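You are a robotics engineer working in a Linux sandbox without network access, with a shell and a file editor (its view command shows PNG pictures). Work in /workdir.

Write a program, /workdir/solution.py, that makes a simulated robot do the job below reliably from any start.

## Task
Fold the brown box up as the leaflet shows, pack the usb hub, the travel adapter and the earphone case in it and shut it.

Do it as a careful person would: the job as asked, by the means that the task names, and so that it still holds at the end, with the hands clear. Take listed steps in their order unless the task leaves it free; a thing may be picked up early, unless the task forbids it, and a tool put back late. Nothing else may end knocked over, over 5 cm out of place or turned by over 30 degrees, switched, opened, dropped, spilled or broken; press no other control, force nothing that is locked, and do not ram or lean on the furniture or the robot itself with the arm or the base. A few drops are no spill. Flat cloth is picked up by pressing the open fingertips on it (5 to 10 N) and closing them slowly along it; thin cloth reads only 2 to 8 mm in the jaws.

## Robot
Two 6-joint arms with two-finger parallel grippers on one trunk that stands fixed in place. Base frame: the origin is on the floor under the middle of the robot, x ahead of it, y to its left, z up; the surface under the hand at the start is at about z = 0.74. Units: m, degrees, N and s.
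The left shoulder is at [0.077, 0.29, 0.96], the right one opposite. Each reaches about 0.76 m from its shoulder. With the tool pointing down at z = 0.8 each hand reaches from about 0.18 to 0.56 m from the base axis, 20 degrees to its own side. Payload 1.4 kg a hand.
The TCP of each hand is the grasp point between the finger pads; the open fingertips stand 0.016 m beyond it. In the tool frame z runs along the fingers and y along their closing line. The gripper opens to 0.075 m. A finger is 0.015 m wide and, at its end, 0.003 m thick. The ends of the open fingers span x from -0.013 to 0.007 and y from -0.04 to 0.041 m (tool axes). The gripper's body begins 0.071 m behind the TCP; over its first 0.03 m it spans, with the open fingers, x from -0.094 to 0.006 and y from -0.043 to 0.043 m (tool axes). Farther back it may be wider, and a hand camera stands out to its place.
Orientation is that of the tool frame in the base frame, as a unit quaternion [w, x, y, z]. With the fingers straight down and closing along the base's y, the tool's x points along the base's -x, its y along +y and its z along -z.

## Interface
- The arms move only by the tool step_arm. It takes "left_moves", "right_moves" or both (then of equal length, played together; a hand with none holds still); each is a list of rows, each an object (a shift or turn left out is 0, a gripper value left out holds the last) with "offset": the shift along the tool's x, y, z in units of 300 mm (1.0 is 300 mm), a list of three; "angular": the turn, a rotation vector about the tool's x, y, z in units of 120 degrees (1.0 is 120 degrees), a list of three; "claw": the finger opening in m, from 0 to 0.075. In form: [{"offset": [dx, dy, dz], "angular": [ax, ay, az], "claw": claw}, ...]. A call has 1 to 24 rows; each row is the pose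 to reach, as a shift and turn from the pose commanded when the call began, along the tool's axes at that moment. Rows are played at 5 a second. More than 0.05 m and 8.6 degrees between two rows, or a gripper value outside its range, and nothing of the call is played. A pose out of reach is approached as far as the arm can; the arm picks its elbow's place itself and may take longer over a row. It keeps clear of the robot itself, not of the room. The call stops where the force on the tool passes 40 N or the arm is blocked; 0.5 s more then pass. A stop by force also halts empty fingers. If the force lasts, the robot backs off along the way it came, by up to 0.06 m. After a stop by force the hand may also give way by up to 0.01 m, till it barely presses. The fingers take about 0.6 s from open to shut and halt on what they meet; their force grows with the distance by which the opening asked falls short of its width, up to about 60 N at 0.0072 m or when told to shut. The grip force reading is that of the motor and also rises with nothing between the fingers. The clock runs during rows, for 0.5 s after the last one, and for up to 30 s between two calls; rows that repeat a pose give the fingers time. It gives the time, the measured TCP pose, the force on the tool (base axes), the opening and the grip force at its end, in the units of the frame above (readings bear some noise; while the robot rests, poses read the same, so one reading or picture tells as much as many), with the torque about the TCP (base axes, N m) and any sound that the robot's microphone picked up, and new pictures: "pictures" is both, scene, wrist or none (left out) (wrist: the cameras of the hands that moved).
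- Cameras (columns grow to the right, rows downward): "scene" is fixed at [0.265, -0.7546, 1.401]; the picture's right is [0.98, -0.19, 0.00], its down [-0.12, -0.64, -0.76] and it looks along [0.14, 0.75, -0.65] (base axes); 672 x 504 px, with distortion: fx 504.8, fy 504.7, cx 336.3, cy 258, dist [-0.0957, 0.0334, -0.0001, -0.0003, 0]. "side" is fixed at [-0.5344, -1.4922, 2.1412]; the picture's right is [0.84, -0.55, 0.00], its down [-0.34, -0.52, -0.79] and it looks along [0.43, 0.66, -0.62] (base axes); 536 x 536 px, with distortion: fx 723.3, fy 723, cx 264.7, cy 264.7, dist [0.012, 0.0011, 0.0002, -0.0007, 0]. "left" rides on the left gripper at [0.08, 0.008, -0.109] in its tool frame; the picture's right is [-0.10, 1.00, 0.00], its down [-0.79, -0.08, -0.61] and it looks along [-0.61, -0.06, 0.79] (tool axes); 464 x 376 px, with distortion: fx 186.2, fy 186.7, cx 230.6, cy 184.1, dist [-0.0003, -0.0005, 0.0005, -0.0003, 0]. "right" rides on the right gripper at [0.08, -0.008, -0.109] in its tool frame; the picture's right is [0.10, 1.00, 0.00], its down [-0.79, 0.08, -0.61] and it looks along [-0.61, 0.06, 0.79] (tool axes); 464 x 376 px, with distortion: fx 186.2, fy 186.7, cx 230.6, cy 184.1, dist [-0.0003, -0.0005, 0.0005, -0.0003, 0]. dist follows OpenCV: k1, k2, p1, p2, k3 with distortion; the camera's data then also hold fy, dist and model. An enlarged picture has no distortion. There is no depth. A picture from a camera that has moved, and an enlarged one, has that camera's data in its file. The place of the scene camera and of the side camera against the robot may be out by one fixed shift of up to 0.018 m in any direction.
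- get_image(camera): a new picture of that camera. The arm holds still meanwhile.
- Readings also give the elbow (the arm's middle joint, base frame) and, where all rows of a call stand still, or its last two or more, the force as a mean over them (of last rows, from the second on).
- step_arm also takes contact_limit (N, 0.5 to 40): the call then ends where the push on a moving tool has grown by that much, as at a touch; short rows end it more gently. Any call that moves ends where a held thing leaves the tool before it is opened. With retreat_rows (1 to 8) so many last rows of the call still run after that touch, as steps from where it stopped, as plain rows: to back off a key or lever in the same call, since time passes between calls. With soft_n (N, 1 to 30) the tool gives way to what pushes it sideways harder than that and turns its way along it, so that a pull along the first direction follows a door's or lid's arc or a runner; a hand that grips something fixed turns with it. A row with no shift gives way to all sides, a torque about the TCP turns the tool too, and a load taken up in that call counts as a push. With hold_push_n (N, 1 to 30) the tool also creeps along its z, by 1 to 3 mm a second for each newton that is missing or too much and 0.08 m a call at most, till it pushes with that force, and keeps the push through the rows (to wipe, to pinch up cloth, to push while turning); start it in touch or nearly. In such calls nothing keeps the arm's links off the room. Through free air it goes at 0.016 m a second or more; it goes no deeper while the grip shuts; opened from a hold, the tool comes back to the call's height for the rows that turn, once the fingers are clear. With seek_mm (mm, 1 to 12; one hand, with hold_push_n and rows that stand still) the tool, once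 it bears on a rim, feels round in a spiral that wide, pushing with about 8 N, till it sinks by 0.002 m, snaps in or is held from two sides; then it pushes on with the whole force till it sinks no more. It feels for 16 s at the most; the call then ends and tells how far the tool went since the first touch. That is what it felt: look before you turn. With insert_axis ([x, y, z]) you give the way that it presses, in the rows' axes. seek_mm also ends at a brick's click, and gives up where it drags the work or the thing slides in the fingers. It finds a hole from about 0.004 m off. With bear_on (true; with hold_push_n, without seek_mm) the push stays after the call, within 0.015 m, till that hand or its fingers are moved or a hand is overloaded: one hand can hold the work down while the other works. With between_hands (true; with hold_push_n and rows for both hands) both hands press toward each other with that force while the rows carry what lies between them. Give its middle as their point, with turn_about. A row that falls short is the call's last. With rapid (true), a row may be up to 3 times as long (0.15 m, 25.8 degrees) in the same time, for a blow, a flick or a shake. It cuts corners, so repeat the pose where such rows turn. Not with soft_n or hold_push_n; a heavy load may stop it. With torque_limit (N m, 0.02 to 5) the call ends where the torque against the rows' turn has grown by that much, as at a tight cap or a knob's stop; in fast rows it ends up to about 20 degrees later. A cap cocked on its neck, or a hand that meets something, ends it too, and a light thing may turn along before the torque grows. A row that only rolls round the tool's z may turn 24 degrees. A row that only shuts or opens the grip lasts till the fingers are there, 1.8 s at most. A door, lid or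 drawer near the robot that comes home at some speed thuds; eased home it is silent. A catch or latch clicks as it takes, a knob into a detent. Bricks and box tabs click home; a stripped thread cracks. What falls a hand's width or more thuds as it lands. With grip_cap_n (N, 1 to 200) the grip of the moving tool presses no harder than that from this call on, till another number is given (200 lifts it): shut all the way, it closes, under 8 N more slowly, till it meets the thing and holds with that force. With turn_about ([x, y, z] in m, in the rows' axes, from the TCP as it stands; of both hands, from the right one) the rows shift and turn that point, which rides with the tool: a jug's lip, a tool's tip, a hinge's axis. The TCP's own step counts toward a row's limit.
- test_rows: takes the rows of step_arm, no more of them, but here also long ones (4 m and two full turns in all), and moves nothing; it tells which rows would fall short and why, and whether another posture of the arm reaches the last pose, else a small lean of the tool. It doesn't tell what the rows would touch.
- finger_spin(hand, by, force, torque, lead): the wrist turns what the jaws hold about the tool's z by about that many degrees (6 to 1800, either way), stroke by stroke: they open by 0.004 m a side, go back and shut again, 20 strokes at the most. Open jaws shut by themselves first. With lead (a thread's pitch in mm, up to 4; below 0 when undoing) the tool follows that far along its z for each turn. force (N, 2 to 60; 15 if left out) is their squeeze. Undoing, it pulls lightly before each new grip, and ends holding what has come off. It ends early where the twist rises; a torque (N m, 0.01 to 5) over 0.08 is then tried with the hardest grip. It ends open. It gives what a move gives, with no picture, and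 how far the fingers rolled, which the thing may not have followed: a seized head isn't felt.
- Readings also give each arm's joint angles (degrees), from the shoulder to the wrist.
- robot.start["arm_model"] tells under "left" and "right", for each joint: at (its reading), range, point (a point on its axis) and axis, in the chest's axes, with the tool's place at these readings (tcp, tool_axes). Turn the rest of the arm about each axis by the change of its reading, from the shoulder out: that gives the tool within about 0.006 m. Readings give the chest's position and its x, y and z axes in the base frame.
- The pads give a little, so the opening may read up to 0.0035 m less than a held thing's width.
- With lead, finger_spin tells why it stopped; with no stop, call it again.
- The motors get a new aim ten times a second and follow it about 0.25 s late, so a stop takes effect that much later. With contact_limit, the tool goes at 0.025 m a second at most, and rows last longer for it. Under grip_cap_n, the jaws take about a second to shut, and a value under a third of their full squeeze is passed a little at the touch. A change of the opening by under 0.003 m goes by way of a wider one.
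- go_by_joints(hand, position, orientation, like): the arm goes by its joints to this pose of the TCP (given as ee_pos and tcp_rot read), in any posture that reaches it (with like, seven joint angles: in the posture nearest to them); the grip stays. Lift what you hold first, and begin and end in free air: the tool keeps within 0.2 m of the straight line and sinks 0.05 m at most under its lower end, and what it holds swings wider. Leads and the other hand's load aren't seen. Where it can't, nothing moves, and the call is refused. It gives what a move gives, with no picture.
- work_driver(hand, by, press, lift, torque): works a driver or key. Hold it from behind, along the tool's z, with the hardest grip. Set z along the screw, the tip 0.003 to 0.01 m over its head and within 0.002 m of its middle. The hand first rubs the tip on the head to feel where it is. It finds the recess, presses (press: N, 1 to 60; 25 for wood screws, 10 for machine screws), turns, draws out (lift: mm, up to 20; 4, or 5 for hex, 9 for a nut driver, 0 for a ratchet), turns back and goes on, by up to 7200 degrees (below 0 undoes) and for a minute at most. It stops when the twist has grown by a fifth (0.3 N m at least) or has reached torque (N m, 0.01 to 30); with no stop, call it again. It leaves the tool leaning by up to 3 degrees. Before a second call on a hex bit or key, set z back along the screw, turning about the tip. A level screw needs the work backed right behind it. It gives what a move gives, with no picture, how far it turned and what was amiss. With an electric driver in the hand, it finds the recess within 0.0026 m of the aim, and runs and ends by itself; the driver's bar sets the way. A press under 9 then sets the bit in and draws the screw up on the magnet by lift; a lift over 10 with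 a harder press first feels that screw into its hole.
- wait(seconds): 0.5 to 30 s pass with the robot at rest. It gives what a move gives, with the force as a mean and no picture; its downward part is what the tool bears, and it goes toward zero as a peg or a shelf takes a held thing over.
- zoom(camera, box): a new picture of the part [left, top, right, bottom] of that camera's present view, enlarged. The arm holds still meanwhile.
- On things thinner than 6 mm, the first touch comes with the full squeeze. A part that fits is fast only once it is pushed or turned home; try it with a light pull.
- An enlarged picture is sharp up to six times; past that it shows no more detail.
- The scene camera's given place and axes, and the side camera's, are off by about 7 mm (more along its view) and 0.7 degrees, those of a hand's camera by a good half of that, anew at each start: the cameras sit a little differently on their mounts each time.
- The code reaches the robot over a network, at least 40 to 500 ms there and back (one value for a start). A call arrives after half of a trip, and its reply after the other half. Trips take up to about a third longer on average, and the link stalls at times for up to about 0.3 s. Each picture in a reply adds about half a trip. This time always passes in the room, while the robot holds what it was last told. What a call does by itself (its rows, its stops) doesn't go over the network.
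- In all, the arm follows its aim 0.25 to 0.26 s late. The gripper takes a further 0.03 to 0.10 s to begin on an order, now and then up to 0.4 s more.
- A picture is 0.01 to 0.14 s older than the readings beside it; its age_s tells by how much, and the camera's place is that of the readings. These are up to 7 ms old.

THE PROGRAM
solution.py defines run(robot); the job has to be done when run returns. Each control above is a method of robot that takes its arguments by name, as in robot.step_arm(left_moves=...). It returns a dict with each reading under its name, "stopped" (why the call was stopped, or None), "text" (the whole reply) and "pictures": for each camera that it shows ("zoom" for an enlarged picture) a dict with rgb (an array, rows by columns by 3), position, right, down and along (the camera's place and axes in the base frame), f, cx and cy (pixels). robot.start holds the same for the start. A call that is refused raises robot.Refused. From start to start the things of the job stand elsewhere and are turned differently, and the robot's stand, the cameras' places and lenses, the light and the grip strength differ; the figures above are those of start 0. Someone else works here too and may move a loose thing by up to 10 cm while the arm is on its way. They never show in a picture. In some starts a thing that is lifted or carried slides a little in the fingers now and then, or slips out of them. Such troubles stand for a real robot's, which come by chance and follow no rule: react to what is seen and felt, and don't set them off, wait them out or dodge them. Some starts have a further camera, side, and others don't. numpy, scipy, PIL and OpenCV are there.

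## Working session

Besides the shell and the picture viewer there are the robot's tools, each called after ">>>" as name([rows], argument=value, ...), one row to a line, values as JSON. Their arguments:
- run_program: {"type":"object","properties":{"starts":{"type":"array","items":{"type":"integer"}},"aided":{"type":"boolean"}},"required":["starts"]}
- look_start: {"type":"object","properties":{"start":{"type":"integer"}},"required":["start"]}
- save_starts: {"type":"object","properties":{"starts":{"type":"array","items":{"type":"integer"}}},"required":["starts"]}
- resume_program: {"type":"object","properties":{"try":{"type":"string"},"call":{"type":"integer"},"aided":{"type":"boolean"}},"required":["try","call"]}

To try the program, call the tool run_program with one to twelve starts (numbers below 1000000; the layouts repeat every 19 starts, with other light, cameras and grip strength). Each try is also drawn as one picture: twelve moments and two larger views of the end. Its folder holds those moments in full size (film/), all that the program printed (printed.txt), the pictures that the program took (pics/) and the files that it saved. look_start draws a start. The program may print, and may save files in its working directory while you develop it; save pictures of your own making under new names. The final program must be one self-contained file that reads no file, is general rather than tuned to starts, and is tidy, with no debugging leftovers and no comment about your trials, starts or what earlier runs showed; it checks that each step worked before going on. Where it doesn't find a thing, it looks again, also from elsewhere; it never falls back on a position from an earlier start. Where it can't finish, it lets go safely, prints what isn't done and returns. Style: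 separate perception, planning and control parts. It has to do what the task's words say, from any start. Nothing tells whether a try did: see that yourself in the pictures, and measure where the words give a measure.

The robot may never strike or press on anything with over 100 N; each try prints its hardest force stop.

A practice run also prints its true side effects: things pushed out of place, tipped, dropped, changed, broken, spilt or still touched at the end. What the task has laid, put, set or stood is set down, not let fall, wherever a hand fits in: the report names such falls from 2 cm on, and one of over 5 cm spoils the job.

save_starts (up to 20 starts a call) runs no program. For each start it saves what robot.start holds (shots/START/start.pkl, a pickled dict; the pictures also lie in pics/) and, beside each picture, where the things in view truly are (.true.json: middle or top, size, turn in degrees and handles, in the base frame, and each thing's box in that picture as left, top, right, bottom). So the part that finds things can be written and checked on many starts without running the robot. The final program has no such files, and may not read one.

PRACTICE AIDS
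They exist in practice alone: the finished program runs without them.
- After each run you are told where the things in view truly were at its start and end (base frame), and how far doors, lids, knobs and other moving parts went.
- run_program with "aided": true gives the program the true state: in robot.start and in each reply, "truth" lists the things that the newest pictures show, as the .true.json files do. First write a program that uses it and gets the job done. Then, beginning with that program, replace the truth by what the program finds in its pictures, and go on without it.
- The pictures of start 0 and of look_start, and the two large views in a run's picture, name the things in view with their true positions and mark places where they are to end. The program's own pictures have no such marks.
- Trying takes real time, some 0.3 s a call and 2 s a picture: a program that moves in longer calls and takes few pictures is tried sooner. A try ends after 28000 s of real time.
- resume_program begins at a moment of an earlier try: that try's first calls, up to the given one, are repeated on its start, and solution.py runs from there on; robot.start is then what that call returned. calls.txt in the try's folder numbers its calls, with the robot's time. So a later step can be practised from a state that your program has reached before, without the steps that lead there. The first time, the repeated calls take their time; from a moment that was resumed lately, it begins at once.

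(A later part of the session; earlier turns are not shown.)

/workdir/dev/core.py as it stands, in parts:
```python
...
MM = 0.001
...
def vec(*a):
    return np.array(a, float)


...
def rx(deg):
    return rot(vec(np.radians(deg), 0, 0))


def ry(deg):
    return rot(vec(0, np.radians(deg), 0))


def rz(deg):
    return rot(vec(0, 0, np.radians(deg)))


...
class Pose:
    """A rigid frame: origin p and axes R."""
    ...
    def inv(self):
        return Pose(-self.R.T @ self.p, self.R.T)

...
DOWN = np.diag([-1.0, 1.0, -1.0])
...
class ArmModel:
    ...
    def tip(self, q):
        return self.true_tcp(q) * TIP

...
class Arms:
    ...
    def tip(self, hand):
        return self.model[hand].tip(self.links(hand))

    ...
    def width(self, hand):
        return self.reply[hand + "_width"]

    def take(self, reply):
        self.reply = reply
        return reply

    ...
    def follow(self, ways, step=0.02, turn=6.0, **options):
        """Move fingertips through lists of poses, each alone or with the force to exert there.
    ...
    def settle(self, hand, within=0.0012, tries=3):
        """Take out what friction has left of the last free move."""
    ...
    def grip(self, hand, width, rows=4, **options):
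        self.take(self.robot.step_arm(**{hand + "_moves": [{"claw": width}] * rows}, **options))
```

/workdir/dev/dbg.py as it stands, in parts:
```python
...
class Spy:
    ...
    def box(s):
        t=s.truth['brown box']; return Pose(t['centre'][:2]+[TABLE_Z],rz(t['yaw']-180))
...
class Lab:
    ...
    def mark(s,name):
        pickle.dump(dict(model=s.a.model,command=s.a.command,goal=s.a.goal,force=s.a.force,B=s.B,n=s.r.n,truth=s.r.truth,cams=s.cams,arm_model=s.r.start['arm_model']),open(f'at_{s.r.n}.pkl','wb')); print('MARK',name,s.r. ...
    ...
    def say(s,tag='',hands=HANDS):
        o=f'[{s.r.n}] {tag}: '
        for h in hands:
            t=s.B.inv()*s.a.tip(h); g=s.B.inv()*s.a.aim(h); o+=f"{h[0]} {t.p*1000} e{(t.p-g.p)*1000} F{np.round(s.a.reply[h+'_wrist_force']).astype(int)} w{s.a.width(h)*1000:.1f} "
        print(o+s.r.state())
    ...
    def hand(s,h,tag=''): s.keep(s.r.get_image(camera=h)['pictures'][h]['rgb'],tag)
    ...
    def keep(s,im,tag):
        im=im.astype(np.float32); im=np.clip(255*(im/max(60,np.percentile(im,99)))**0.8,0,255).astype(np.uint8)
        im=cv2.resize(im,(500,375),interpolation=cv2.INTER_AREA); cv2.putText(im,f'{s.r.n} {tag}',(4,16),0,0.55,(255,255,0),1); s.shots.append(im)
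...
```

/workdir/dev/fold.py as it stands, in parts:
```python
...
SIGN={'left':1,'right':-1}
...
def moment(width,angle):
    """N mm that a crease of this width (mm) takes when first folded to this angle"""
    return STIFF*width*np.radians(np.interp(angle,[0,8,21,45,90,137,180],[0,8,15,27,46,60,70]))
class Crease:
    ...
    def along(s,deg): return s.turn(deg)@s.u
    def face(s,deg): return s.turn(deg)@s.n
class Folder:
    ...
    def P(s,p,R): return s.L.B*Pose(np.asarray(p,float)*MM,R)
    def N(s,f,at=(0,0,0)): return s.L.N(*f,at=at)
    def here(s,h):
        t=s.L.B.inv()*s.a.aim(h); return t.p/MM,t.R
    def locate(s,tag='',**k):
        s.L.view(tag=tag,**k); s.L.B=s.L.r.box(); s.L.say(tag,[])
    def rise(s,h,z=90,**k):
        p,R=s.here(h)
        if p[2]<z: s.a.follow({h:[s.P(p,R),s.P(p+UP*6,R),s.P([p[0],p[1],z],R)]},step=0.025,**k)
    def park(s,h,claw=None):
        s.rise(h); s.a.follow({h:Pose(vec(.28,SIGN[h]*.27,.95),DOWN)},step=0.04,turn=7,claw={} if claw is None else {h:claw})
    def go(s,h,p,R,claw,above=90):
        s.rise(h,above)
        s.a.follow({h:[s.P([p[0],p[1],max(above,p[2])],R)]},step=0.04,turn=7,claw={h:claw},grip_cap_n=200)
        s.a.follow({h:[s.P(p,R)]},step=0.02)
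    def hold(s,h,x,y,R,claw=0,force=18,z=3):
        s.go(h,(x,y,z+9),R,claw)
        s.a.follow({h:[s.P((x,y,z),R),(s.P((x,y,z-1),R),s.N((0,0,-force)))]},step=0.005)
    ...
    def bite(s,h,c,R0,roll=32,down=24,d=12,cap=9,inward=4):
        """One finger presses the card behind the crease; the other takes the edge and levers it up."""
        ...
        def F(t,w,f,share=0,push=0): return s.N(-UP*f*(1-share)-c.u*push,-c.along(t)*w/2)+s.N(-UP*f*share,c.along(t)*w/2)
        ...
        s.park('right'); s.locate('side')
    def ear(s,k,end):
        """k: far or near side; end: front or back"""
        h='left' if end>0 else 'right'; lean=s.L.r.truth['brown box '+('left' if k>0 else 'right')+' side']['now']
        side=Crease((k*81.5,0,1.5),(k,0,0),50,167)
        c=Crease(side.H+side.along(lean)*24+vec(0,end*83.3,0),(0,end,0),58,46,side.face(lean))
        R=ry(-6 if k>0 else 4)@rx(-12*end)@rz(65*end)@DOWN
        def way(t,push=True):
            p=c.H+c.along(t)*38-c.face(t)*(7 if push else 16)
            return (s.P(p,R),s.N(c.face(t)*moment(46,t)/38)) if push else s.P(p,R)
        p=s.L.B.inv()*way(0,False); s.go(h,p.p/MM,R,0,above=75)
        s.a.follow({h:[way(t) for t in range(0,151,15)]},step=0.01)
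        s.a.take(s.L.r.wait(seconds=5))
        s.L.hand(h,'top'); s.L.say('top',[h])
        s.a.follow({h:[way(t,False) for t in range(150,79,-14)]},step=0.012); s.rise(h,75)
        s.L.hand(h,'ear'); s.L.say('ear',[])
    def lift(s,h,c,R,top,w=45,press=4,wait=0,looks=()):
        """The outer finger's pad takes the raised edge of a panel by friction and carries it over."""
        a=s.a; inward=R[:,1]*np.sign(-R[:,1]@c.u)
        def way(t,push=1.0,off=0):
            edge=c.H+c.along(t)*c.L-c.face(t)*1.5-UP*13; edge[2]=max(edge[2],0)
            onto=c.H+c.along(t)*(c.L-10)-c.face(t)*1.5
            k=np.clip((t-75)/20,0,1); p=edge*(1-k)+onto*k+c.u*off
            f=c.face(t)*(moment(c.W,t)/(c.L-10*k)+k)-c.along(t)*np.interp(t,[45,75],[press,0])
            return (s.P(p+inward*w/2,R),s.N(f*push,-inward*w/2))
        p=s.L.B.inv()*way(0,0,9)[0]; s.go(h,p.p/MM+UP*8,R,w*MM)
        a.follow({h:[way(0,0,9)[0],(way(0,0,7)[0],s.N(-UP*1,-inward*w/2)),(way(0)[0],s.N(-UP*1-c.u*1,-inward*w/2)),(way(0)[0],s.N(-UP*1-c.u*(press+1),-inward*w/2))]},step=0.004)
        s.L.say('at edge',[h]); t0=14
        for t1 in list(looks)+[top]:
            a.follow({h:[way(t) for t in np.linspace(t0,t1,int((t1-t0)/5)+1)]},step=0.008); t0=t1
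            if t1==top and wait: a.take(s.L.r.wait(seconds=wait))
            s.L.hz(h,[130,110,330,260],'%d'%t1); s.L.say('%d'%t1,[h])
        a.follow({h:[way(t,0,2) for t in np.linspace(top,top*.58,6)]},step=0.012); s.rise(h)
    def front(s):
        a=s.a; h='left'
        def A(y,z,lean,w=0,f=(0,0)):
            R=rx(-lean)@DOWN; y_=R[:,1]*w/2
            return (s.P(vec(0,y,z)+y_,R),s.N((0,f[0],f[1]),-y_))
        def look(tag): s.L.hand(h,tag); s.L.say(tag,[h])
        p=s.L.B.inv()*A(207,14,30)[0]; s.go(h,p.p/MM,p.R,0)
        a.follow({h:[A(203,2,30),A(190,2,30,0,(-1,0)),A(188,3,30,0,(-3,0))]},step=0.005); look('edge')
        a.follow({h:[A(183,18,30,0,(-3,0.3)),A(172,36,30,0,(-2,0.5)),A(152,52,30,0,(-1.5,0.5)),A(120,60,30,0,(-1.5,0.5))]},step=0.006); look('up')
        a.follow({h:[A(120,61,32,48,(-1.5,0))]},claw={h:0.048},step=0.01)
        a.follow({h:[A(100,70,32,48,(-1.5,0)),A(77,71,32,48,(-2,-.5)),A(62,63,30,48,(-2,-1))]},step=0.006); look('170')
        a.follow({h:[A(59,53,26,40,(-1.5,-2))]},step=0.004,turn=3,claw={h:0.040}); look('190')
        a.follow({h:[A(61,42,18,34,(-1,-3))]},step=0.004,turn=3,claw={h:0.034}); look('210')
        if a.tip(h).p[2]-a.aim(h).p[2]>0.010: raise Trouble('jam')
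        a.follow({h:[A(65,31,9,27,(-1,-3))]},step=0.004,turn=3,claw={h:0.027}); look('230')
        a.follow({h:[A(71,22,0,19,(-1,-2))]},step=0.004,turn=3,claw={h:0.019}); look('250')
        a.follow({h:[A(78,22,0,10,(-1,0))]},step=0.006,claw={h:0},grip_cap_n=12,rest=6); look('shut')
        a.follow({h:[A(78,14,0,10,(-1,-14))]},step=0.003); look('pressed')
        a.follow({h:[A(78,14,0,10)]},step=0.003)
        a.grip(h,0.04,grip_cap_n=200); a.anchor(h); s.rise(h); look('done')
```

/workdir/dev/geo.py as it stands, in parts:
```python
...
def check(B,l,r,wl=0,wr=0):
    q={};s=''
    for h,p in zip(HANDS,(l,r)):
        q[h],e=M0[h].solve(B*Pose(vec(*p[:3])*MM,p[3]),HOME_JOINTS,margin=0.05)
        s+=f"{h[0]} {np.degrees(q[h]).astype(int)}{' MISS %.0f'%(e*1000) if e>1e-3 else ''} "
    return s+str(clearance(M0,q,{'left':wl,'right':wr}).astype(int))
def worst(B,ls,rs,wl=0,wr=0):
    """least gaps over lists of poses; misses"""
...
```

>>> resume_program(try="048_start0", call=102, aided=true)

```text
start 0: the program ran to its end; ended at 335 s after 44 calls; force stops 0; side effects: none; picture: runs/054_start0/film.png
truly, at the start (base frame, m): brown box middle [0.357, -0.037, 0.741], turned 174.0 degrees; usb hub middle [0.577, 0.141, 0.749], turned -31.0 degrees; brown box inside top [0.357, -0.039, 0.743], turned 174.0 degrees; travel adapter middle [0.551, -0.027, 0.754], turned 99.0 degrees; earphone case middle [0.551, -0.166, 0.752], turned 84.0 degrees; brown box right front ear middle [0.262, 0.085, 0.741], turned to -0.0 degrees (shut 90.0, open 0.0); brown box back wall middle [0.346, -0.149, 0.741], turned to -0.0 degrees (shut 90.0, open 0.0); brown box inner wall middle [0.374, 0.131, 0.741], turned to -0.0 degrees (shut 90.0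, open 0.0); brown box wall top middle [0.371, 0.103, 0.741], turned to -0.0 degrees (shut 90.0, open 0.0); brown box right back ear middle [0.239, -0.138, 0.741], turned to 0.0 degrees (shut 90.0, open 0.0); brown box front wall middle [0.368, 0.074, 0.741], turned to -0.0 degrees (shut 90.0, open 0.0); brown box lid middle [0.335, -0.256, 0.741], turned to 0.0 degrees (shut 90.0, open 0.0); brown box right lid wing middle [0.238, -0.249, 0.741], turned to 0.0 degrees (shut 90.0, open 0.0); brown box right side middle [0.25, -0.027, 0.741], turned to -0.0 degrees (shut 90.0, open 0.0); brown box left back ear middle [0.452, -0.159, 0.741], turned to 0.0 degrees (shut 90.0, open 0.0); brown box left lid wing middle [0.431, -0.269, 0.741], turned to 0.0 degrees (shut 90.0, open 0.0)
truly, at the end (base frame, m): brown box middle [0.397, 0.052, 0.741], turned 179.0 degrees; usb hub middle [0.577, 0.141, 0.749], turned -31.0 degrees; brown box inside top [0.397, 0.05, 0.743], turned 179.0 degrees; travel adapter middle [0.551, -0.027, 0.754], turned 99.0 degrees; earphone case middle [0.551, -0.166, 0.752], turned 84.0 degrees; brown box right side middle [0.318, 0.054, 0.767], turned to 94.9 degrees (shut 90.0, open 0.0); brown box right front ear middle [0.302, 0.16, 0.769], turned to -40.7 degrees (shut 90.0, open 0.0); brown box right back ear middle [0.297, -0.05, 0.768], turned to -40.7 degrees (shut 90.0, open 0.0); brown box front wall middle [0.4, 0.164, 0.742], turned to 0.0 degrees (shut 90.0, open 0.0); brown box wall top middle [0.401, 0.193, 0.742], turned to 0.3 degrees (shut 90.0, open 0.0); brown box inner wall middle [0.402, 0.222, 0.742], turned to -0.0 degrees (shut 90.0, open 0.0); brown box left side middle [0.48, 0.05, 0.767], turned to 87.7 degrees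 (shut 90.0, open 0.0); brown box back wall middle [0.394, -0.06, 0.742], turned to 0.2 degrees (shut 90.0, open 0.0); brown box left front ear middle [0.489, 0.161, 0.767], turned to -13.5 degrees (shut 90.0, open 0.0); brown box left back ear middle [0.483, -0.061, 0.767], turned to -13.4 degrees (shut 90.0, open 0.0); brown box right lid wing middle [0.295, -0.168, 0.742], turned to 0.2 degrees (shut 90.0, open 0.0)
truly, parts that move: brown box right front ear turns from 90 (shut) to 0 (open) degrees: -0 at the start, -72.4 to -0 on the way, -40.7 at the end; brown box back wall turns from 90 (shut) to 0 (open) degrees: -0 at the start, -0 to 0.3 on the way, 0.2 at the end; brown box inner wall turns from 90 (shut) to 0 (open) degrees: -0 at the start, -0 to -0 on the way, -0 at the end; brown box wall top turns from 90 (shut) to 0 (open) degrees: -0 at the start, -0 to 0.4 on the way, 0.3 at the end; brown box right back ear turns from 90 (shut) to 0 (open) degrees: 0 at the start, -72.3 to 0 on the way, -40.7 at the end; brown box front wall turns from 90 (shut) to 0 (open) degrees: -0 at the start, -0 to 0.1 on the way, 0 at the end; brown box lid turns from 90 (shut) to 0 (open) degrees: 0 at the start, -0.4 to 0 on the way, -0.3 at the end; brown box right lid wing turns from 90 (shut) to 0 (open) degrees: 0 at the start, 0 to 0.2 on the way, 0.2 at the end
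  MSG 0 4.03 times; it has an f, cx and cy of its own
  MSG 103 4.04 times; it has an f, cx and cy of its own
[103] start: box [0.397, 0.051, 0.741] -1 tilt 0 Rs=79 Ls=80 Lfe=-1 Rbe=-0 Lbe=-1
[110] 135: l [56.9 32.8 29.1] e[ 1.2  2.8 -3.1] F[6 0 3] w0.0 box [0.397, 0.051, 0.741] -1 tilt 0 Rs=79 Ls=135 Lfe=-2 Rbe=-0 Lbe=-2
[112] 140: l [55.3 33.2 29. ] e[ 2.2  3.2 -0.9] F[6 0 5] w0.0 box [0.397, 0.051, 0.741] -1 tilt 0 Rs=79 Ls=138 Lfe=-6 Lbe=-6
[114] 147: l [53.  33.1 26.3] e[3.3 3.1 0.4] F[8 0 7] w0.0 box [0.397, 0.051, 0.741] -1 tilt 0 Rs=79 Ls=142 Lfe=-14 Lbe=-14
[116] 155: l [49.1 34.6 22.9] e[2.3 4.6 1.3] F[ 6  0 12] w0.0 box [0.397, 0.051, 0.741] -1 tilt 0 Rs=79 Ls=145 Lfe=-23 Lbe=-23
[118] waited: l [49.9 33.7 22.8] e[3.2 3.7 1.2] F[ 6  1 12] w0.0 box [0.396, 0.052, 0.741] -1 tilt 0 Rs=79 Ls=147 Lfe=-29 Lbe=-29
[121] left: l [101.9  29.7  89.6] e[ 2.6 -0.3 -0.4] F[-1  0 -2] w0.0 box [0.396, 0.052, 0.741] -1 tilt 0 Rs=79 Ls=88 Lfe=-14 Lbe=-14
[124] far: box [0.397, 0.052, 0.741] -1 tilt 0 Rs=79 Ls=88 Lfe=-14 Lbe=-14
[132] 135: l [-55.8  30.6  30.8] e[-0.1  0.6 -1.5] F[-4  0  3] w0.0 box [0.397, 0.052, 0.741] -1 tilt 0 Rs=135 Ls=88 Rfe=-1 Lfe=-14 Rbe=-1 Lbe=-14
[134] 140: l [-53.3  30.8  28.5] e[-0.2  0.8 -1.4] F[-7  1  6] w0.0 box [0.397, 0.052, 0.741] -1 tilt 0 Rs=139 Ls=88 Rfe=-8 Lfe=-14 Rbe=-8 Lbe=-14
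[136] 147: l [-50.9  31.   25.6] e[-1.3  1.  -0.4] F[-8  2 11] w0.0 box [0.397, 0.052, 0.741] -1 tilt 0 Rs=144 Ls=88 Rfe=-19 Lfe=-14 Rbe=-19 Lbe=-14
[138] 155: l [-48.8  31.5  22.3] e[-2.1  1.5  0.8] F[-8  2 16] w0.0 box [0.397, 0.052, 0.741] -1 tilt 0 Rs=149 Ls=88 Rfe=-34 Lfe=-14 Rbe=-34 Lbe=-13
[140] waited: l [-45.3  31.3  16.8] e[ 1.5  1.3 -4.8] F[-7 -1  9] w0.0 box [0.397, 0.052, 0.741] -1 tilt 0 Rs=159 Ls=88 Rfe=-72 Lfe=-14 Rbe=-72 Lbe=-13
[143] left: l [-98.2  29.   93.5] e[ 1.  -1.   3.5] F[ 0  1 -2] w0.0 box [0.397, 0.052, 0.741] -1 tilt 0 Rs=95 Ls=88 Rfe=-41 Lfe=-14 Rbe=-41 Lbe=-13
[146] near: box [0.397, 0.052, 0.741] -1 tilt 0 Rs=95 Ls=88 Rfe=-41 Lfe=-14 Rbe=-41 Lbe=-13
MARK sides 146
```

```bash
cd /workdir; cat dev/vis.py; cat dev/mkcal.py
```

```text
from ctl import *
import cv2
HALF=[(0,192.3),(27.3,192.3),(29,195.2),(60,195.2),(61.5,192.3),(75.3,192.3),(78.5,138),(82.3,137.6),(82.3,88),(84.3,88),(84.3,142.2),(120,142.2),(129.7,122.4),(129.7,83.3),(131.5,83.3),(131.5,-83.3),(129.7,-83.3),(129.7,-120.5),(119.7,-140.6),(84,-140.6),(84,-83.3),(81,-83.3),(81,-137.4),(77.2,-137.4),(77.2,-143),(84.6,-144.6),(94.1,-150.7),(103.4,-160.9),(111.6,-174.4),(118.8,-189.8),(118.8,-275.6),(77.3,-290.7),(77.2,-298.6),(71.5,-299),(60,-340.8),(0,-340.8)]
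OUT=A(HALF+[(-x,y) for x,y in HALF[::-1]][1:])/1000
def samples(step=0.004):
    P=[];N=[];E=[]
    for k,(a,b) in enumerate(zip(OUT[:-1],OUT[1:])):
        L=np.linalg.norm(b-a)
        if L<0.009: continue
        m=(a+b)/2
        if 0.08<abs(m[0])<0.086 and abs(a[0]-b[0])<0.001: continue
        d=(b-a)/L; n=max(1,int((L-0.004)/step))
        for i in range(n):
            P.append(a+d*(0.002+(L-0.004)*(i+.5)/n)); N.append([-d[1],d[0]]); E.append(k)
    P=A(P);N=A(N)
    return np.c_[P,np.full(len(P),0.003)],np.c_[N,np.zeros(len(N))],A(E)
SP,SN,SE=samples()
def cam_of(p): return A(p['position'],float),ortho(np.c_[p['right'],p['down'],p['along']])
def ortho(R):
    u,_,v=np.linalg.svd(R); return u@v
def pix(p,c,R,P):
    Q=(P-c)@R; z=np.maximum(Q[...,2],1e-3); x=Q[...,0]/z; y=Q[...,1]/z
    if 'dist' in p:
        k1,k2,p1,p2,k3=p['dist']; r=np.minimum(x*x+y*y,3); g=1+k1*r+k2*r*r+k3*r**3
        x,y=x*g+2*p1*x*y+p2*(r+2*x*x),y*g+p1*(r+2*y*y)+2*p2*x*y
    return np.stack([p['cx']+p['f']*x,p['cy']+p.get('fy',p['f'])*y],-1)
def feats(rgb):
    f=cv2.GaussianBlur(rgb.astype(np.float32),(0,0),0.7)
    return f
def find_edges(f,uv,n,rad):
    t=np.arange(-rad-3,rad+3.01,0.5,dtype=np.float32)
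    g=(uv[:,None]+n[:,None]*t[None,:,None]).astype(np.float32)
    h,w=f.shape[:2]; ok=(g[...,0]>0)&(g[...,0]<w-1)&(g[...,1]>0)&(g[...,1]<h-1)
    v=cv2.remap(f,g[...,0],g[...,1],cv2.INTER_LINEAR)
    s=v.sum(-1)+10; br=(v[...,0]-v[...,2])/s
    k=6
    ins=br[:,:-2*k]; out=br[:,2*k:]
    good=(ins>0.12)&(ins<0.36)&(out<0.02)&ok[:,:-2*k]&ok[:,2*k:]
    F=v[...,0]-0.85*v[...,2]
    gr=(F[:,k-2:-k-2]-F[:,k+2:-k+2])/s[:,:-2*k]
    sc=np.where(good,gr*(1-0.3*np.abs(t[k:-k])/rad),0); j=sc.argmax(1); i=np.arange(len(j))
    val=sc[i,j]>0.04
    W=F[i[:,None],j[:,None]+np.arange(2*k+1)]
    fr=np.clip((W-W[:,-2:].mean(1,keepdims=True))/(W[:,:2].mean(1,keepdims=True)-W[:,-2:].mean(1,keepdims=True)+1e-6),-0.2,1.2)
    d=t[j]-0.25+fr.sum(1)*0.5
    return d,val
def fit_cam(p,c,R,B,rads=(30,20,12,6,3,2,2)):
    f=feats(p['rgb']); P=SP@B[1].T+B[0]; N=SN@B[1].T; T=np.cross([0,0,1],N)
    for rad in rads:
        uv=pix(p,c,R,P); t=pix(p,c,R,P+T*1e-3)-uv; t/=np.linalg.norm(t,axis=1)[:,None]+1e-9
        n=np.c_[-t[:,1],t[:,0]]; n*=np.sign(((pix(p,c,R,P+N*1e-3)-uv)*n).sum(1))[:,None]
        d,ok=find_edges(f,uv,n,rad); ok&=((P-c)@R[:,2])>0.03
        if ok.sum()<10: return None
        m=uv+n*d[:,None]
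        for it in range(4):
            u=pix(p,c,R,P); r=((m-u)*n).sum(1)[ok]
            J=np.stack([((pix(p,c+e[:3],Rv(e[3:])@R,P)-u)*n).sum(1)[ok]/1e-5 for e in np.eye(6)*1e-5],1)
            w=1/(1+(r/max(0.4,rad/4))**2)
            H=J.T@(J*w[:,None]); x=np.linalg.solve(H+np.diag([1e4]*3+[1e2]*3)*rad,J.T@(w*r))
            c=c+x[:3]; R=Rv(x[3:])@R
    return dict(c=c,R=R,H=H,r=r,ok=ok,m=m,n=n)
def draw(p,c,R,B,fit=None,k=2):
    im=cv2.resize(np.clip((p['rgb']/255.)**0.7*255,0,255).astype(np.uint8),None,fx=k,fy=k,interpolation=cv2.INTER_CUBIC)
    for u in pix(p,c,R,SP@B[1].T+B[0]):
        if np.abs(u).max()<3000: cv2.circle(im,tuple(np.round((u+.5)*k-.5).astype(int)),1,(255,0,0),-1)
    if fit:
        for u in fit['m'][fit['ok']]: cv2.circle(im,tuple(np.round((u+.5)*k-.5).astype(int)),1,(0,255,0),-1)
    return im
def boxof(r):
    t=[x for x in r['truth'] if x['name']=='brown box'][0]
    return A(t['centre'][:2]+[0.74]),Rz(t['yaw']-180)
from core import *
import pickle
np.set_printoptions(precision=2,suppress=True,linewidth=200)
D=pickle.load(open('cal.pkl','rb'))
out={}
for run,st in (('007_start0',0),('007_start4',4)):
  s=pickle.load(open(f'../shots/{st}/start.pkl','rb'))
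  for h in HANDS:
    m=ArmModel(s['arm_model'][h],vec(0,0,.96)); M=[];C=[]
    for r,p,F,c in D[run,h]:
        C.append(Pose(p['position'],nearest_rotation(np.c_[p['right'],p['down'],p['along']])))
        M.append(Pose(r[h+'_ee_pos'],from_quat(r[h+'_tcp_rot'])).inv()*C[-1])
    m.mount=Pose(np.mean([x.p for x in M],0),nearest_rotation(np.mean([x.R for x in M],0)))
    dat=[]
    for (r,p,F,c),cam in zip(D[run,h],C):
        q=m.solve(cam*m.mount.inv(),c[h][1],m.read_tcp)[0]
        if np.abs(q-c[h][1]).max()>0.1: continue
        q=q-Arms.PLAY*np.clip((c[h][0]-q)/(0.6*Arms.LAG_UP),-1,1)
        dat.append((q,F,np.linalg.cholesky(np.linalg.inv(np.linalg.inv(F['H'])*0.3**2+np.diag([0.0003**2]*3+[0.001**2]*3))).T))
    def res(x):
        o=[]
        for q,F,L in dat:
            c=m.camera(q,x); o.append(L@np.r_[F['c']-c.p,rotvec(F['R']@c.R.T)])
        return np.concatenate(o+[x/m.PRIOR])
    x=m.errors.copy()
    for it in range(4):
        r=res(x); J=np.stack([(res(x+e)-r)/1e-6 for e in np.eye(len(x))*1e-6],1); x-=np.linalg.lstsq(J,r,rcond=None)[0]
    m.errors=x; q=np.radians(np.array(s[h+'_joint angles'])[JOINTS])
    print(run,h,(res(x)**2).sum()/2,x/m.PRIOR,'start tcp err',(m.true_tcp(q).p-m.read_tcp(q).p)*1000,'cam',x[18:21]*1000,np.sqrt(np.diag(np.linalg.inv(J.T@J)))[18:21]*1000)
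    out[st,h]=(x,m.mount)
pickle.dump(out,open('calib.pkl','wb'))
```

```bash
cd /workdir; python3 - <<'E'
import re
s=open('dev/fold.py').read()
i=s.index("    def ear(s,k,end):"); j=s.index("    def lift(")
s=s[:i]+'''    def ear(s,k,end,top=142):
        """k: far or near side; end: front or back"""
        name='brown box '+('left' if k>0 else 'right')
        h='left' if end>0 else 'right'; start=s.L.r.truth[name+(' front ear' if end>0 else ' back ear')]['now']
        c=Crease((k*81.5,end*83.3,13),(0,end,0),58,46,(-k,0,0))
        def way(t,push=True):
            R=ry(-k*np.interp(t,[60,130],[0,16]))@rx(-12*end*np.interp(t,[100,140],[1,.3]))@rz(65*end)@DOWN
            n=c.face(t); off=1.5+6.5*abs(n@R[:,0])+2*abs(n@R[:,1])
            p=c.H+c.along(t)*42-n*(off if push else off+12)
            return (s.P(p,R),s.N(n*moment(46,t)/42)) if push else s.P(p,R)
        p=s.L.B.inv()*way(start-8,False); s.go(h,p.p/MM,p.R,0,above=75)
        s.a.follow({h:[way(t) for t in np.linspace(start,top,12)]},step=0.012)
        s.a.take(s.L.r.wait(seconds=5))
        s.L.hand(h,'top'); s.L.say('top',[h])
        s.a.follow({h:[way(t,False) for t in np.linspace(top,85,5)]},step=0.012); s.rise(h,75)
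        s.L.hand(h,'ear'); s.L.say('ear',[])
'''+s[j:]
open('dev/fold.py','w').write(s)
E
cat > dev/exp.py <<'E'
from fold import *
@guarded
def run(robot,keep):
    L=Lab(robot,resume='/workdir/runs/054_start0/at_146.pkl'); keep.append(L); a=L.a; F=Folder(L)
    c=Crease((0,144.5,1.5),(0,1,0),47.8,150)
    for i in range(3):
        held=F.bite('left',c,DOWN,roll=28,d=14); F.rise('left',60); L.hand('left'); L.B=L.r.box(); L.say('bitten',[])
        if held and L.r.truth['brown box inner wall']['now']>10: break
    F.hold('left',0,55,rx(-37)@rz(-90)@DOWN,force=15); L.mark('held')
    F.ear(1,-1); F.ear(-1,-1); F.park('right'); F.rise('left'); L.hand('left'); L.B=L.r.box(); L.say('back ears',[])
    F.go('left',(0,150,90),rx(-20)@DOWN,0)
    F.hold('right',0,-56,rx(37)@rz(90)@DOWN,force=20); L.mark('held')
    F.ear(1,1); F.ear(-1,1); L.B=L.r.box(); L.mark('ears')
E
cat > dev/t.py <<'E'
from geo import *
B=Pose(vec(.397,.052,.74),rz(-1))
for end in (1,-1):
  for k in (1,-1):
    for t in (-45,0,60,100,142):
        H=vec(k*81.5,end*83.3,13); a=np.radians(t); u=vec(-k*np.sin(a),end*np.cos(a),0)
        R=ry(-k*np.interp(t,[60,130],[0,16]))@rx(-12*end*np.interp(t,[100,140],[1,.3]))@rz(65*end)@DOWN
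        p=(*(H+42*u),R)
        print(end,k,t,check(B,p,(0,-56,2,rx(37)@rz(90)@DOWN)) if end>0 else check(B,(0,55,2,rx(-37)@rz(-90)@DOWN),p))
E
cd dev; python3 t.py
```

```text
1 1 -45 l [ 7 57 70 50 78 71] r [ 33  40 107   8  60 -49] [ 87  75 241 150]
1 1 0 l [ 6 51 83 44 78 70] r [ 33  40 107   8  60 -49] [ 84  87 242 150]
1 1 60 l [ 9 44 95 37 78 73] r [ 33  40 107   8  60 -49] [ 60  89 213 150]
1 1 100 l [ 14  38 108  21  80  78] r [ 33  40 107   8  60 -49] [ 34  54 190 150]
1 1 142 l [ 22  37 107  18  92  85] r [ 33  40 107   8  60 -49] [  0  31 191 150]
1 -1 -45 l [ 12  20 139  17  78  77] r [ 33  40 107   8  60 -49] [134 141  57 150]
1 -1 0 l [  9  24 132  20  78  73] r [ 33  40 107   8  60 -49] [126 121  87 150]
1 -1 60 l [ 11  30 122  24  78  76] r [ 33  40 107   8  60 -49] [ 88  83 123 150]
1 -1 100 l [ 15  38 109  38  76  79] r [ 33  40 107   8  60 -49] [ 56  62 141 150]
1 -1 142 l [22 43 99 50 80 86] r [ 33  40 107   8  60 -49] [ 38  54 136 150]
-1 1 -45 l [ 19  35 116  14  55 -67] r [19 60 64 50 78 85] [ 87  74 154 231]
-1 1 0 l [ 19  35 116  14  55 -67] r [18 53 79 43 78 85] [ 83  87 154 234]
-1 1 60 l [ 19  35 116  14  55 -67] r [23 47 89 37 79 89] [ 59  88 154 207]
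-1 1 100 l [ 19  35 116  14  55 -67] r [28 43 98 24 84 94] [ 33  53 154 189]
-1 1 142 l [ 19  35 116  14  55 -67] r [34 45 91 26 96 99] [  0  26 154 191]
-1 -1 -45 l [ 19  35 116  14  55 -67] r [ 34  25 132  15  80 100] [133 141 154  51]
-1 -1 0 l [ 19  35 116  14  55 -67] r [ 29  28 126  18  79  95] [125 122 154  80]
-1 -1 60 l [ 19  35 116  14  55 -67] r [ 29  34 115  24  79  95] [ 87  83 154 117]
-1 -1 100 l [ 19  35 116  14  55 -67] r [ 30  43 100  38  75  97] [ 56  62 154 136]
-1 -1 142 l [ 19  35 116  14  55 -67] r [ 35  51  83  55  77 101] [ 38  52 154 134]
```

```bash
cd /workdir; sed -i 's/R=ry(-k\*np.interp(t,\[60,130\],\[0,16\]))@rx(-12\*end\*np.interp(t,\[100,140\],\[1,.3\]))@rz(65\*end)@DOWN/R=ry(-k*np.interp(t,[60,130],[0,9]))@rx(-end*np.interp(t,[60,130],[10,20]))@rz(65*end)@DOWN/' dev/fold.py dev/t.py; cd dev; sed -i 's/(-45,0,60,100,142)/(-45,100,142)/' t.py; python3 t.py
```

```text
1 1 -45 l [ 8 57 70 51 80 72] r [ 33  40 107   8  60 -49] [ 83  69 242 150]
1 1 100 l [ 12  41 104  26  75  76] r [ 33  40 107   8  60 -49] [ 45  69 201 150]
1 1 142 l [ 14  42 103  20  72  78] r [ 33  40 107   8  60 -49] [ 34  60 206 150]
1 -1 -45 l [ 14  20 139  18  80  78] r [ 33  40 107   8  60 -49] [132 138  57 150]
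1 -1 100 l [ 14  35 115  30  73  78] r [ 33  40 107   8  60 -49] [ 68  70 134 150]
1 -1 142 l [ 16  37 115  30  68  81] r [ 33  40 107   8  60 -49] [ 66  76 123 150]
-1 1 -45 l [ 19  35 116  14  55 -67] r [19 61 62 52 80 85] [ 82  69 154 230]
-1 1 100 l [ 19  35 116  14  55 -67] r [26 45 96 26 78 92] [ 44  68 154 196]
-1 1 142 l [ 19  35 116  14  55 -67] r [27 47 95 20 76 94] [ 33  58 154 200]
-1 -1 -45 l [ 19  35 116  14  55 -67] r [ 35  25 130  18  81 101] [131 137 154  51]
-1 -1 100 l [ 19  35 116  14  55 -67] r [ 29  39 107  28  73  97] [ 67  70 154 129]
-1 -1 142 l [ 19  35 116  14  55 -67] r [ 32  41 106  27  68 100] [ 66  77 154 119]
```

>>> resume_program(try="054_start0", call=146, aided=true)

```text
start 0: the program ran to its end; ended at 509 s after 71 calls; force stops 0; side effects: kit box is still touched; picture: runs/055_start0/film.png
truly, at the start (base frame, m): brown box middle [0.357, -0.037, 0.741], turned 174.0 degrees; usb hub middle [0.577, 0.141, 0.749], turned -31.0 degrees; brown box inside top [0.357, -0.039, 0.743], turned 174.0 degrees; travel adapter middle [0.551, -0.027, 0.754], turned 99.0 degrees; earphone case middle [0.551, -0.166, 0.752], turned 84.0 degrees; brown box right front ear middle [0.262, 0.085, 0.741], turned to -0.0 degrees (shut 90.0, open 0.0); brown box back wall middle [0.346, -0.149, 0.741], turned to -0.0 degrees (shut 90.0, open 0.0); brown box inner wall middle [0.374, 0.131, 0.741], turned to -0.0 degrees (shut 90.0, open 0.0); brown box wall top middle [0.371, 0.103, 0.741], turned to -0.0 degrees (shut 90.0, open 0.0); brown box right back ear middle [0.239, -0.138, 0.741], turned to 0.0 degrees (shut 90.0, open 0.0); brown box front wall middle [0.368, 0.074, 0.741], turned to -0.0 degrees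 (shut 90.0, open 0.0); brown box lid middle [0.335, -0.256, 0.741], turned to 0.0 degrees (shut 90.0, open 0.0); brown box right lid wing middle [0.238, -0.249, 0.741], turned to 0.0 degrees (shut 90.0, open 0.0); brown box right side middle [0.25, -0.027, 0.741], turned to -0.0 degrees (shut 90.0, open 0.0); brown box left back ear middle [0.452, -0.159, 0.741], turned to 0.0 degrees (shut 90.0, open 0.0); brown box left lid wing middle [0.431, -0.269, 0.741], turned to 0.0 degrees (shut 90.0, open 0.0)
truly, at the end (base frame, m): brown box middle [0.42, 0.048, 0.741], turned -178.0 degrees; usb hub middle [0.577, 0.141, 0.749], turned -31.0 degrees; brown box inside top [0.42, 0.046, 0.743], turned -178.0 degrees; travel adapter middle [0.551, -0.027, 0.754], turned 99.0 degrees; earphone case middle [0.574, -0.16, 0.752], turned 95.0 degrees; brown box back wall middle [0.424, -0.064, 0.742], turned to 0.4 degrees (shut 90.0, open 0.0); brown box left back ear middle [0.482, -0.037, 0.772], turned to 82.8 degrees (shut 90.0, open 0.0); brown box right front ear middle [0.338, 0.157, 0.767], turned to 4.4 degrees (shut 90.0, open 0.0); brown box right back ear middle [0.346, -0.067, 0.767], turned to 3.9 degrees (shut 90.0, open 0.0); brown box right side middle [0.34, 0.045, 0.767], turned to 93.4 degrees (shut 90.0, open 0.0); brown box front wall middle [0.416, 0.16, 0.741], turned to -0.0 degrees (shut 90.0, open 0.0); brown box wall top middle [0.415, 0.189, 0.742], turned to 3.7 degrees (shut 90.0, open 0.0); brown box left side middle [0.507, 0.051, 0.767], turned to 78.9 degrees (shut 90.0, open 0.0); brown box inner wall middle [0.414, 0.217, 0.748], turned to 10.2 degrees (shut 90.0, open 0.0); brown box left front ear middle [0.475, 0.139, 0.772], turned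 to 79.6 degrees (shut 90.0, open 0.0); brown box lid middle [0.428, -0.171, 0.742], turned to -0.5 degrees (shut 90.0, open 0.0)
truly, parts that move: brown box right front ear turns from 90 (shut) to 0 (open) degrees: -0 at the start, -72.4 to 32.8 on the way, 4.4 at the end; brown box back wall turns from 90 (shut) to 0 (open) degrees: -0 at the start, -10.1 to 0.9 on the way, 0.4 at the end; brown box inner wall turns from 90 (shut) to 0 (open) degrees: -0 at the start, -0 to 28.3 on the way, 10.2 at the end; brown box wall top turns from 90 (shut) to 0 (open) degrees: -0 at the start, -0 to 15.1 on the way, 3.7 at the end; brown box right back ear turns from 90 (shut) to 0 (open) degrees: 0 at the start, -72.3 to 18.5 on the way, 3.9 at the end; brown box front wall turns from 90 (shut) to 0 (open) degrees: -0 at the start, -3.2 to 3.6 on the way, -0 at the end; brown box lid turns from 90 (shut) to 0 (open) degrees: 0 at the start, -0.5 to 0 on the way, -0.5 at the end; brown box right lid wing turns from 90 (shut) to 0 (open) degrees: 0 at the start, 0 to 0.2 on the way, 0.2 at the end
  MSG 0 4.04 times; it has an f, cx and cy of its own
bite r-1.9 in11.8 w59.4 g12 | r3.5 in11.7 w59.4 g11 | r14.3 in12.5 w58.8 g7 | r28.8 in9.6 w54.0 g4 |  True
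[158] bitten: box [0.398, 0.05, 0.742] -1 tilt 0 Rs=95 Ls=84 Rfe=-41 Lfe=-13 top=2 in=6
bite r-2.1 in10.9 w59.6 g10 | r3.7 in10.4 w59.2 g9 | r15.0 in10.8 w58.4 g10 | r28.7 in8.8 w53.3 g4 |  True
[171] bitten: box [0.403, 0.048, 0.742] 0 tilt 0 Rs=95 Ls=82 Rfe=-41 Lfe=-13 top=2 in=10
MARK held 175
[180] top: r [ 54.3 -50.3  16.8] e[2.2 2.6 3.8] F[-1 -2  0] w0.0 box [0.403, 0.048, 0.741] 0 tilt 0 Rs=95 Ls=79 Rfe=-41 Lfe=-13 Rbe=-40 Lbe=142 top=2 in=10
[183] ear: box [0.403, 0.048, 0.741] 0 tilt 0 Rs=95 Ls=78 Rfe=-41 Lfe=-13 Lbe=83 top=2 in=10
[189] top: r [-80.6 -88.5   8.5] e[-31.1 -33.5  -4.5] F[ -1 -11  12] w0.0 box [0.403, 0.048, 0.745] 0 tilt 2 Rs=122 Ls=80 Rfe=-40 Lfe=-13 Rbe=18 Lbe=83 fw=2 top=2 in=10 bw=-10
[192] ear: box [0.413, 0.047, 0.741] 5 tilt 0 Rs=93 Ls=80 Rfe=-40 Lfe=-13 Rbe=4 Lbe=83 fw=1 top=2 in=10
[196] back ears: box [0.413, 0.047, 0.741] 5 tilt 0 Rs=93 Ls=80 Rfe=-40 Lfe=-13 Rbe=4 Lbe=83 fw=1 top=2 in=10
MARK held 201
[206] top: l [49.8 52.4 14.7] e[-2.4 -0.5  1.7] F[-2  2  0] w0.0 box [0.413, 0.047, 0.741] 5 tilt 0 Rs=93 Ls=80 Rfe=-40 Lfe=136 Rbe=4 Lbe=83 fw=1 top=2 in=10
[209] ear: box [0.413, 0.047, 0.741] 5 tilt 0 Rs=93 Ls=79 Rfe=-40 Lfe=80 Rbe=4 Lbe=83 fw=1 top=2 in=10
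[214] top: l [-93.3  86.3  10.4] e[-43.8  31.3  -2.6] F[-3 10  5] w0.0 box [0.414, 0.046, 0.742] 5 tilt 1 Rs=98 Ls=79 Rfe=33 Lfe=80 Rbe=4 Lbe=83 fw=-3 top=4 in=10 bw=1
[217] ear: box [0.42, 0.048, 0.741] 2 tilt 0 Rs=93 Ls=79 Rfe=4 Lfe=80 Rbe=4 Lbe=83 top=4 in=10 lid=-0
MARK ears 217
```

```bash
cd /workdir; for r in 053 054 055; do ls -l --time-style=full-iso runs/${r}_start0/printed.txt | awk '{print $7}'; ls -ld --time-style=full-iso runs/${r}_start0/* | awk '{print $7,$9}' | sort | head -2; done
python3 - <<'E'
s=open('dev/fold.py').read()
i=s.index("    def front(s):")
s=s[:i]+'''    def clamp(s,h,k,angle=87,force=10):
        """Pinch a side from above and hold it upright."""
        e=SIGN[h]; R=ry(k*(90-angle))@rx(-33*e)@rz(-90*e)@DOWN
        p=vec(k*(81.5+30*np.cos(np.radians(angle))),e*40,31)
        s.go(h,p,R,0.034,above=75); s.a.settle(h)
        s.a.grip(h,0,rows=6,grip_cap_n=25)
        s.a.follow({h:[(s.P(p,R),s.N((0,0,-force)))]})
    def unclamp(s,h):
        p,R=s.here(h); s.a.follow({h:[s.P(p,R)]},rest=0); s.a.grip(h,0.03,rows=3,grip_cap_n=200); s.rise(h,75)
    def over(s,k,start,top=147):
        a=s.a; h='left'
        c=Crease((k*81.5,30,1.5),(k,0,0),50,167); r=40
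        R=rx(-22)@rz(-90)@DOWN
        def way(t,push=True,more=0):
            p=c.H+c.along(t)*r-c.face(t)*3.5
            f=c.face(t)*(moment(c.W,t)/r*np.clip((t-start)/50,0,1)+more)
            return (s.P(p,R),s.N(f)) if push else s.P(p+c.u*6,R)
        def angle():
            d=(s.L.B.inv()*a.tip(h)).p/MM-c.H; return np.degrees(np.arctan2(d[2],d@c.u))+2
        p=s.L.B.inv()*way(start,False); s.go(h,p.p/MM+c.u*6,p.R,0)
        s.hold('right',-k*50,-55,rx(35)@rz(90+20*k)@DOWN)
        a.follow({h:[way(start,False)]+[way(t) for t in np.linspace(start,135,7)]},step=0.008)
        for m in (4,6,8,10,12,14):
            a.follow({h:[way(top,True,m)]},step=0.008,rest=8); print(m,'%.1f'%angle())
            if angle()>top-2: break
        a.follow({h:[way(top,True,m-3)]}); a.take(s.L.r.wait(seconds=6)); s.L.hand(h,'waited'); s.L.say('waited %.1f'%angle(),[h])
        a.follow({h:[way(top)]+[way(t,False) for t in np.linspace(top,78,6)]},step=0.012); s.rise(h)
        s.park('right')
    def front(s):
        a=s.a; h='left'; bias=np.zeros(2)
        def A(y,z,lean,w=0,f=(0,0)):
            R=rx(-lean)@DOWN; y_=R[:,1]*w/2
            return (s.P(vec(0,y,z)+y_,R),s.N((0,f[0]+bias[0],f[1]+bias[1]),-y_))
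        def look(tag): s.L.hand(h,tag); s.L.say(tag,[h])
        def finger():
            t=s.L.B.inv()*a.tip(h); return (t.p/MM-t.R[:,1]*a.width(h)*500)[1:]
        p=s.L.B.inv()*A(207,14,30)[0]; s.go(h,p.p/MM,p.R,0)
        a.follow({h:[A(203,2,30),A(190,2,30,0,(-1,0)),A(188,3,30,0,(-3,0))]},step=0.005)
        a.follow({h:[A(183,18,30,0,(-3,0.3)),A(172,36,30,0,(-2,0.5)),A(152,52,30,0,(-1.5,0.5)),A(120,60,30,0,(-1.5,0.5))]},step=0.006)
        a.follow({h:[A(120,61,32,48,(-1.5,0))]},claw={h:0.048},step=0.01)
        a.follow({h:[A(104,70,32,48,(-1.5,0)),A(88,72,32,48,(-1.5,-.5))]},step=0.006); look('150'); s.L.mark('150')
        for y,z,lean,w,f in [(78,68,30,48,(-1,-1)),(74,62,28,46,(-1,-2)),(72,56,26,44,(-.5,-3)),(71,50,23,40,(0,-4)),(68,44,20,36,(0,-5)),(65,38,16,33,(0,-5)),(66,32,11,29,(1,-4)),(69,27,6,25,(1,-3))]:
            a.follow({h:[A(y,z,lean,w,f)]},step=0.004,turn=3,claw={h:w*MM})
            e=finger()-vec(y,z); bias[0]-=0.15*e[0]; bias[1]=np.clip(bias[1]-0.3*e[1],-6,2)
            print(finger(),bias); look('%d'%z)
        s.L.mark('250')
'''
open('dev/fold.py','w').write(s)
E
cat > dev/exp.py <<'E'
from fold import *
@guarded
def run(robot,keep):
    L=Lab(robot,resume='/workdir/runs/048_start0/at_102.pkl'); keep.append(L); a=L.a; F=Folder(L)
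    F.locate('start')
    c=Crease((-15,144.5,1.5),(0,1,0),47.8,150)
    for i in range(3):
        held=F.bite('left',c,DOWN,roll=30,d=12); F.rise('left',60); L.hand('left'); L.B=L.r.box(); L.say('bitten',[])
        if held and L.r.truth['brown box inner wall']['now']>9: break
    F.over(1,76); F.locate('far'); F.over(-1,76); F.locate('near'); L.mark('sides')
    for k in (1,-1):
        F.go('left',(0,170,90),rx(-20)@DOWN,0)
        F.clamp('right',k); F.ear(k,1); F.unclamp('right'); F.go('right',(0,-170,90),rx(20)@DOWN,0); L.B=L.r.box()
        F.clamp('left',k); F.ear(k,-1); F.unclamp('left'); L.B=L.r.box()
    F.go('left',(0,170,90),rx(-20)@DOWN,0); L.hand('left'); L.B=L.r.box(); L.say('ears',[])
    F.hold('right',0,-56,rx(37)@rz(90)@DOWN,force=20); L.mark('held')
    F.front()
E
cat > dev/t.py <<'E'
from geo import *
B=Pose(vec(.397,.052,.74),rz(-1))
for end in (1,-1):
  for k in (1,-1):
    for t in (-25,100,142):
        H=vec(k*81.5,end*83.3,13); a=np.radians(t); u=vec(-k*np.sin(a),end*np.cos(a),0)
        R=ry(-k*np.interp(t,[60,130],[0,9]))@rx(-end*np.interp(t,[60,130],[10,20]))@rz(65*end)@DOWN
        p=(*(H+42*u),R); e=-end; o=(k*83,e*40,31,ry(k*3)@rx(-33*e)@rz(-90*e)@DOWN)
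        print(end,k,t,check(B,p,o) if end>0 else check(B,o,p))
E
cd dev; python3 t.py
```

```text
17:38:27.961043196
00:00:00.000000000 runs/053_start0/calls.txt
00:00:00.000000000 runs/053_start0/film.png
17:42:59.805209033
00:00:00.000000000 runs/054_start0/calls.txt
00:00:00.000000000 runs/054_start0/film.png
17:50:45.730807692
00:00:00.000000000 runs/055_start0/calls.txt
00:00:00.000000000 runs/055_start0/film.png
1 1 -25 l [ 7 54 75 48 80 71] r [ 30  55  69  39  60 -53] [ 40  47 243 225]
1 1 100 l [ 12  41 104  26  75  76] r [ 30  55  69  39  60 -53] [ 70  75 201 225]
1 1 142 l [ 14  42 103  20  72  78] r [ 30  55  69  39  60 -53] [ 51  64 206 225]
1 -1 -25 l [ 11  21 136  19  80  75] r [ 45  27 122   3  70 -39] [49 44 69 63]
1 -1 100 l [ 14  35 115  30  73  78] r [ 45  27 122   3  70 -39] [ 17  46 134  63]
1 -1 142 l [ 16  37 115  30  68  81] r [ 45  27 122   3  70 -39] [ 10  31 123  63]
-1 1 -25 l [ 18  48  81  41  57 -68] r [19 57 69 48 80 85] [ 40  46 241 233]
-1 1 100 l [ 18  48  81  41  57 -68] r [26 45 96 26 78 92] [ 70  66 241 196]
-1 1 142 l [ 18  48  81  41  57 -68] r [27 47 95 20 76 94] [ 51  55 241 200]
-1 -1 -25 l [ 30  17 136   5  63 -56] r [ 32  26 129  19  81  98] [49 44 66 62]
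-1 -1 100 l [ 30  17 136   5  63 -56] r [ 29  39 107  28  73  97] [ 17  48  66 129]
-1 -1 142 l [ 30  17 136   5  63 -56] r [ 32  41 106  27  68 100] [ 10  33  66 119]
```

```bash
cd /workdir; cat > dev/t.py <<'E'
from geo import *
B=Pose(vec(.397,.052,.74),rz(-1))
for yaw,l0,l1,ly in ((65,10,20,9),(65,15,27,5),(50,15,27,5),(75,15,27,9)):
  print(yaw,l0,l1,ly)
  for k in (1,-1):
    end=1; ps=[]
    for t in (-25,20,60,100,120,142):
        H=vec(k*81.5,end*83.3,13); a=np.radians(t); u=vec(-k*np.sin(a),end*np.cos(a),0)
        R=ry(-k*np.interp(t,[60,130],[0,ly]))@rx(-end*np.interp(t,[60,130],[l0,l1]))@rz(yaw*end)@DOWN
        ps.append((*(H+42*u),R))
    e=-end
    print(k,[worst(B,ps,[(k*83,e*y,33,ry(k*3)@rx(-l*e)@rz(-90*e)@DOWN)]) for y,l in ((40,33),(50,38))])
E
cd dev; python3 t.py
```

```text
65 10 20 9
1 ['[ 39  46 199 226]', '[ 56  65 199 230]']
-1 ['[ 9 31 69 63]', '[18 53 69 63]']
65 15 27 5
1 ['[ 52  58 205 226]', '[ 68  68 205 230]']
-1 ['[19 49 69 63]', '[33 72 69 63]']
50 15 27 5
1 ['[ 55  70 182 226]', '[ 74  79 182 230]']
-1 ['[26 57 60 63]', '[42 65 60 63]']
75 15 27 9
1 ['[ 45  46 194 226]', '[ 62  58 194 230]']
-1 ['[24 48 62 63]', '[35 50 62 63]']
```

```bash
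cd /workdir; sed -i 's/R=ry(-k\*np.interp(t,\[60,130\],\[0,9\]))@rx(-end\*np.interp(t,\[60,130\],\[10,20\]))@rz(65\*end)@DOWN/R=ry(-k*np.interp(t,[60,130],[0,5]))@rx(-end*np.interp(t,[60,130],[15,27]))@rz(60*end)@DOWN/; s/R=ry(k\*(90-angle))@rx(-33\*e)/R=ry(k*(90-angle))@rx(-38*e)/; s/,e\*40,31)/,e*48,33)/' dev/fold.py; grep -n "rz(60\|rx(-38\|e\*48" dev/fold.py | cut -c1-80
```

```text
107:            R=ry(-k*np.interp(t,[60,130],[0,5]))@rx(-end*np.interp(t,[60,130
136:        e=SIGN[h]; R=ry(k*(90-angle))@rx(-38*e)@rz(-90*e)@DOWN
137:        p=vec(k*(81.5+30*np.cos(np.radians(angle))),e*48,33)
```

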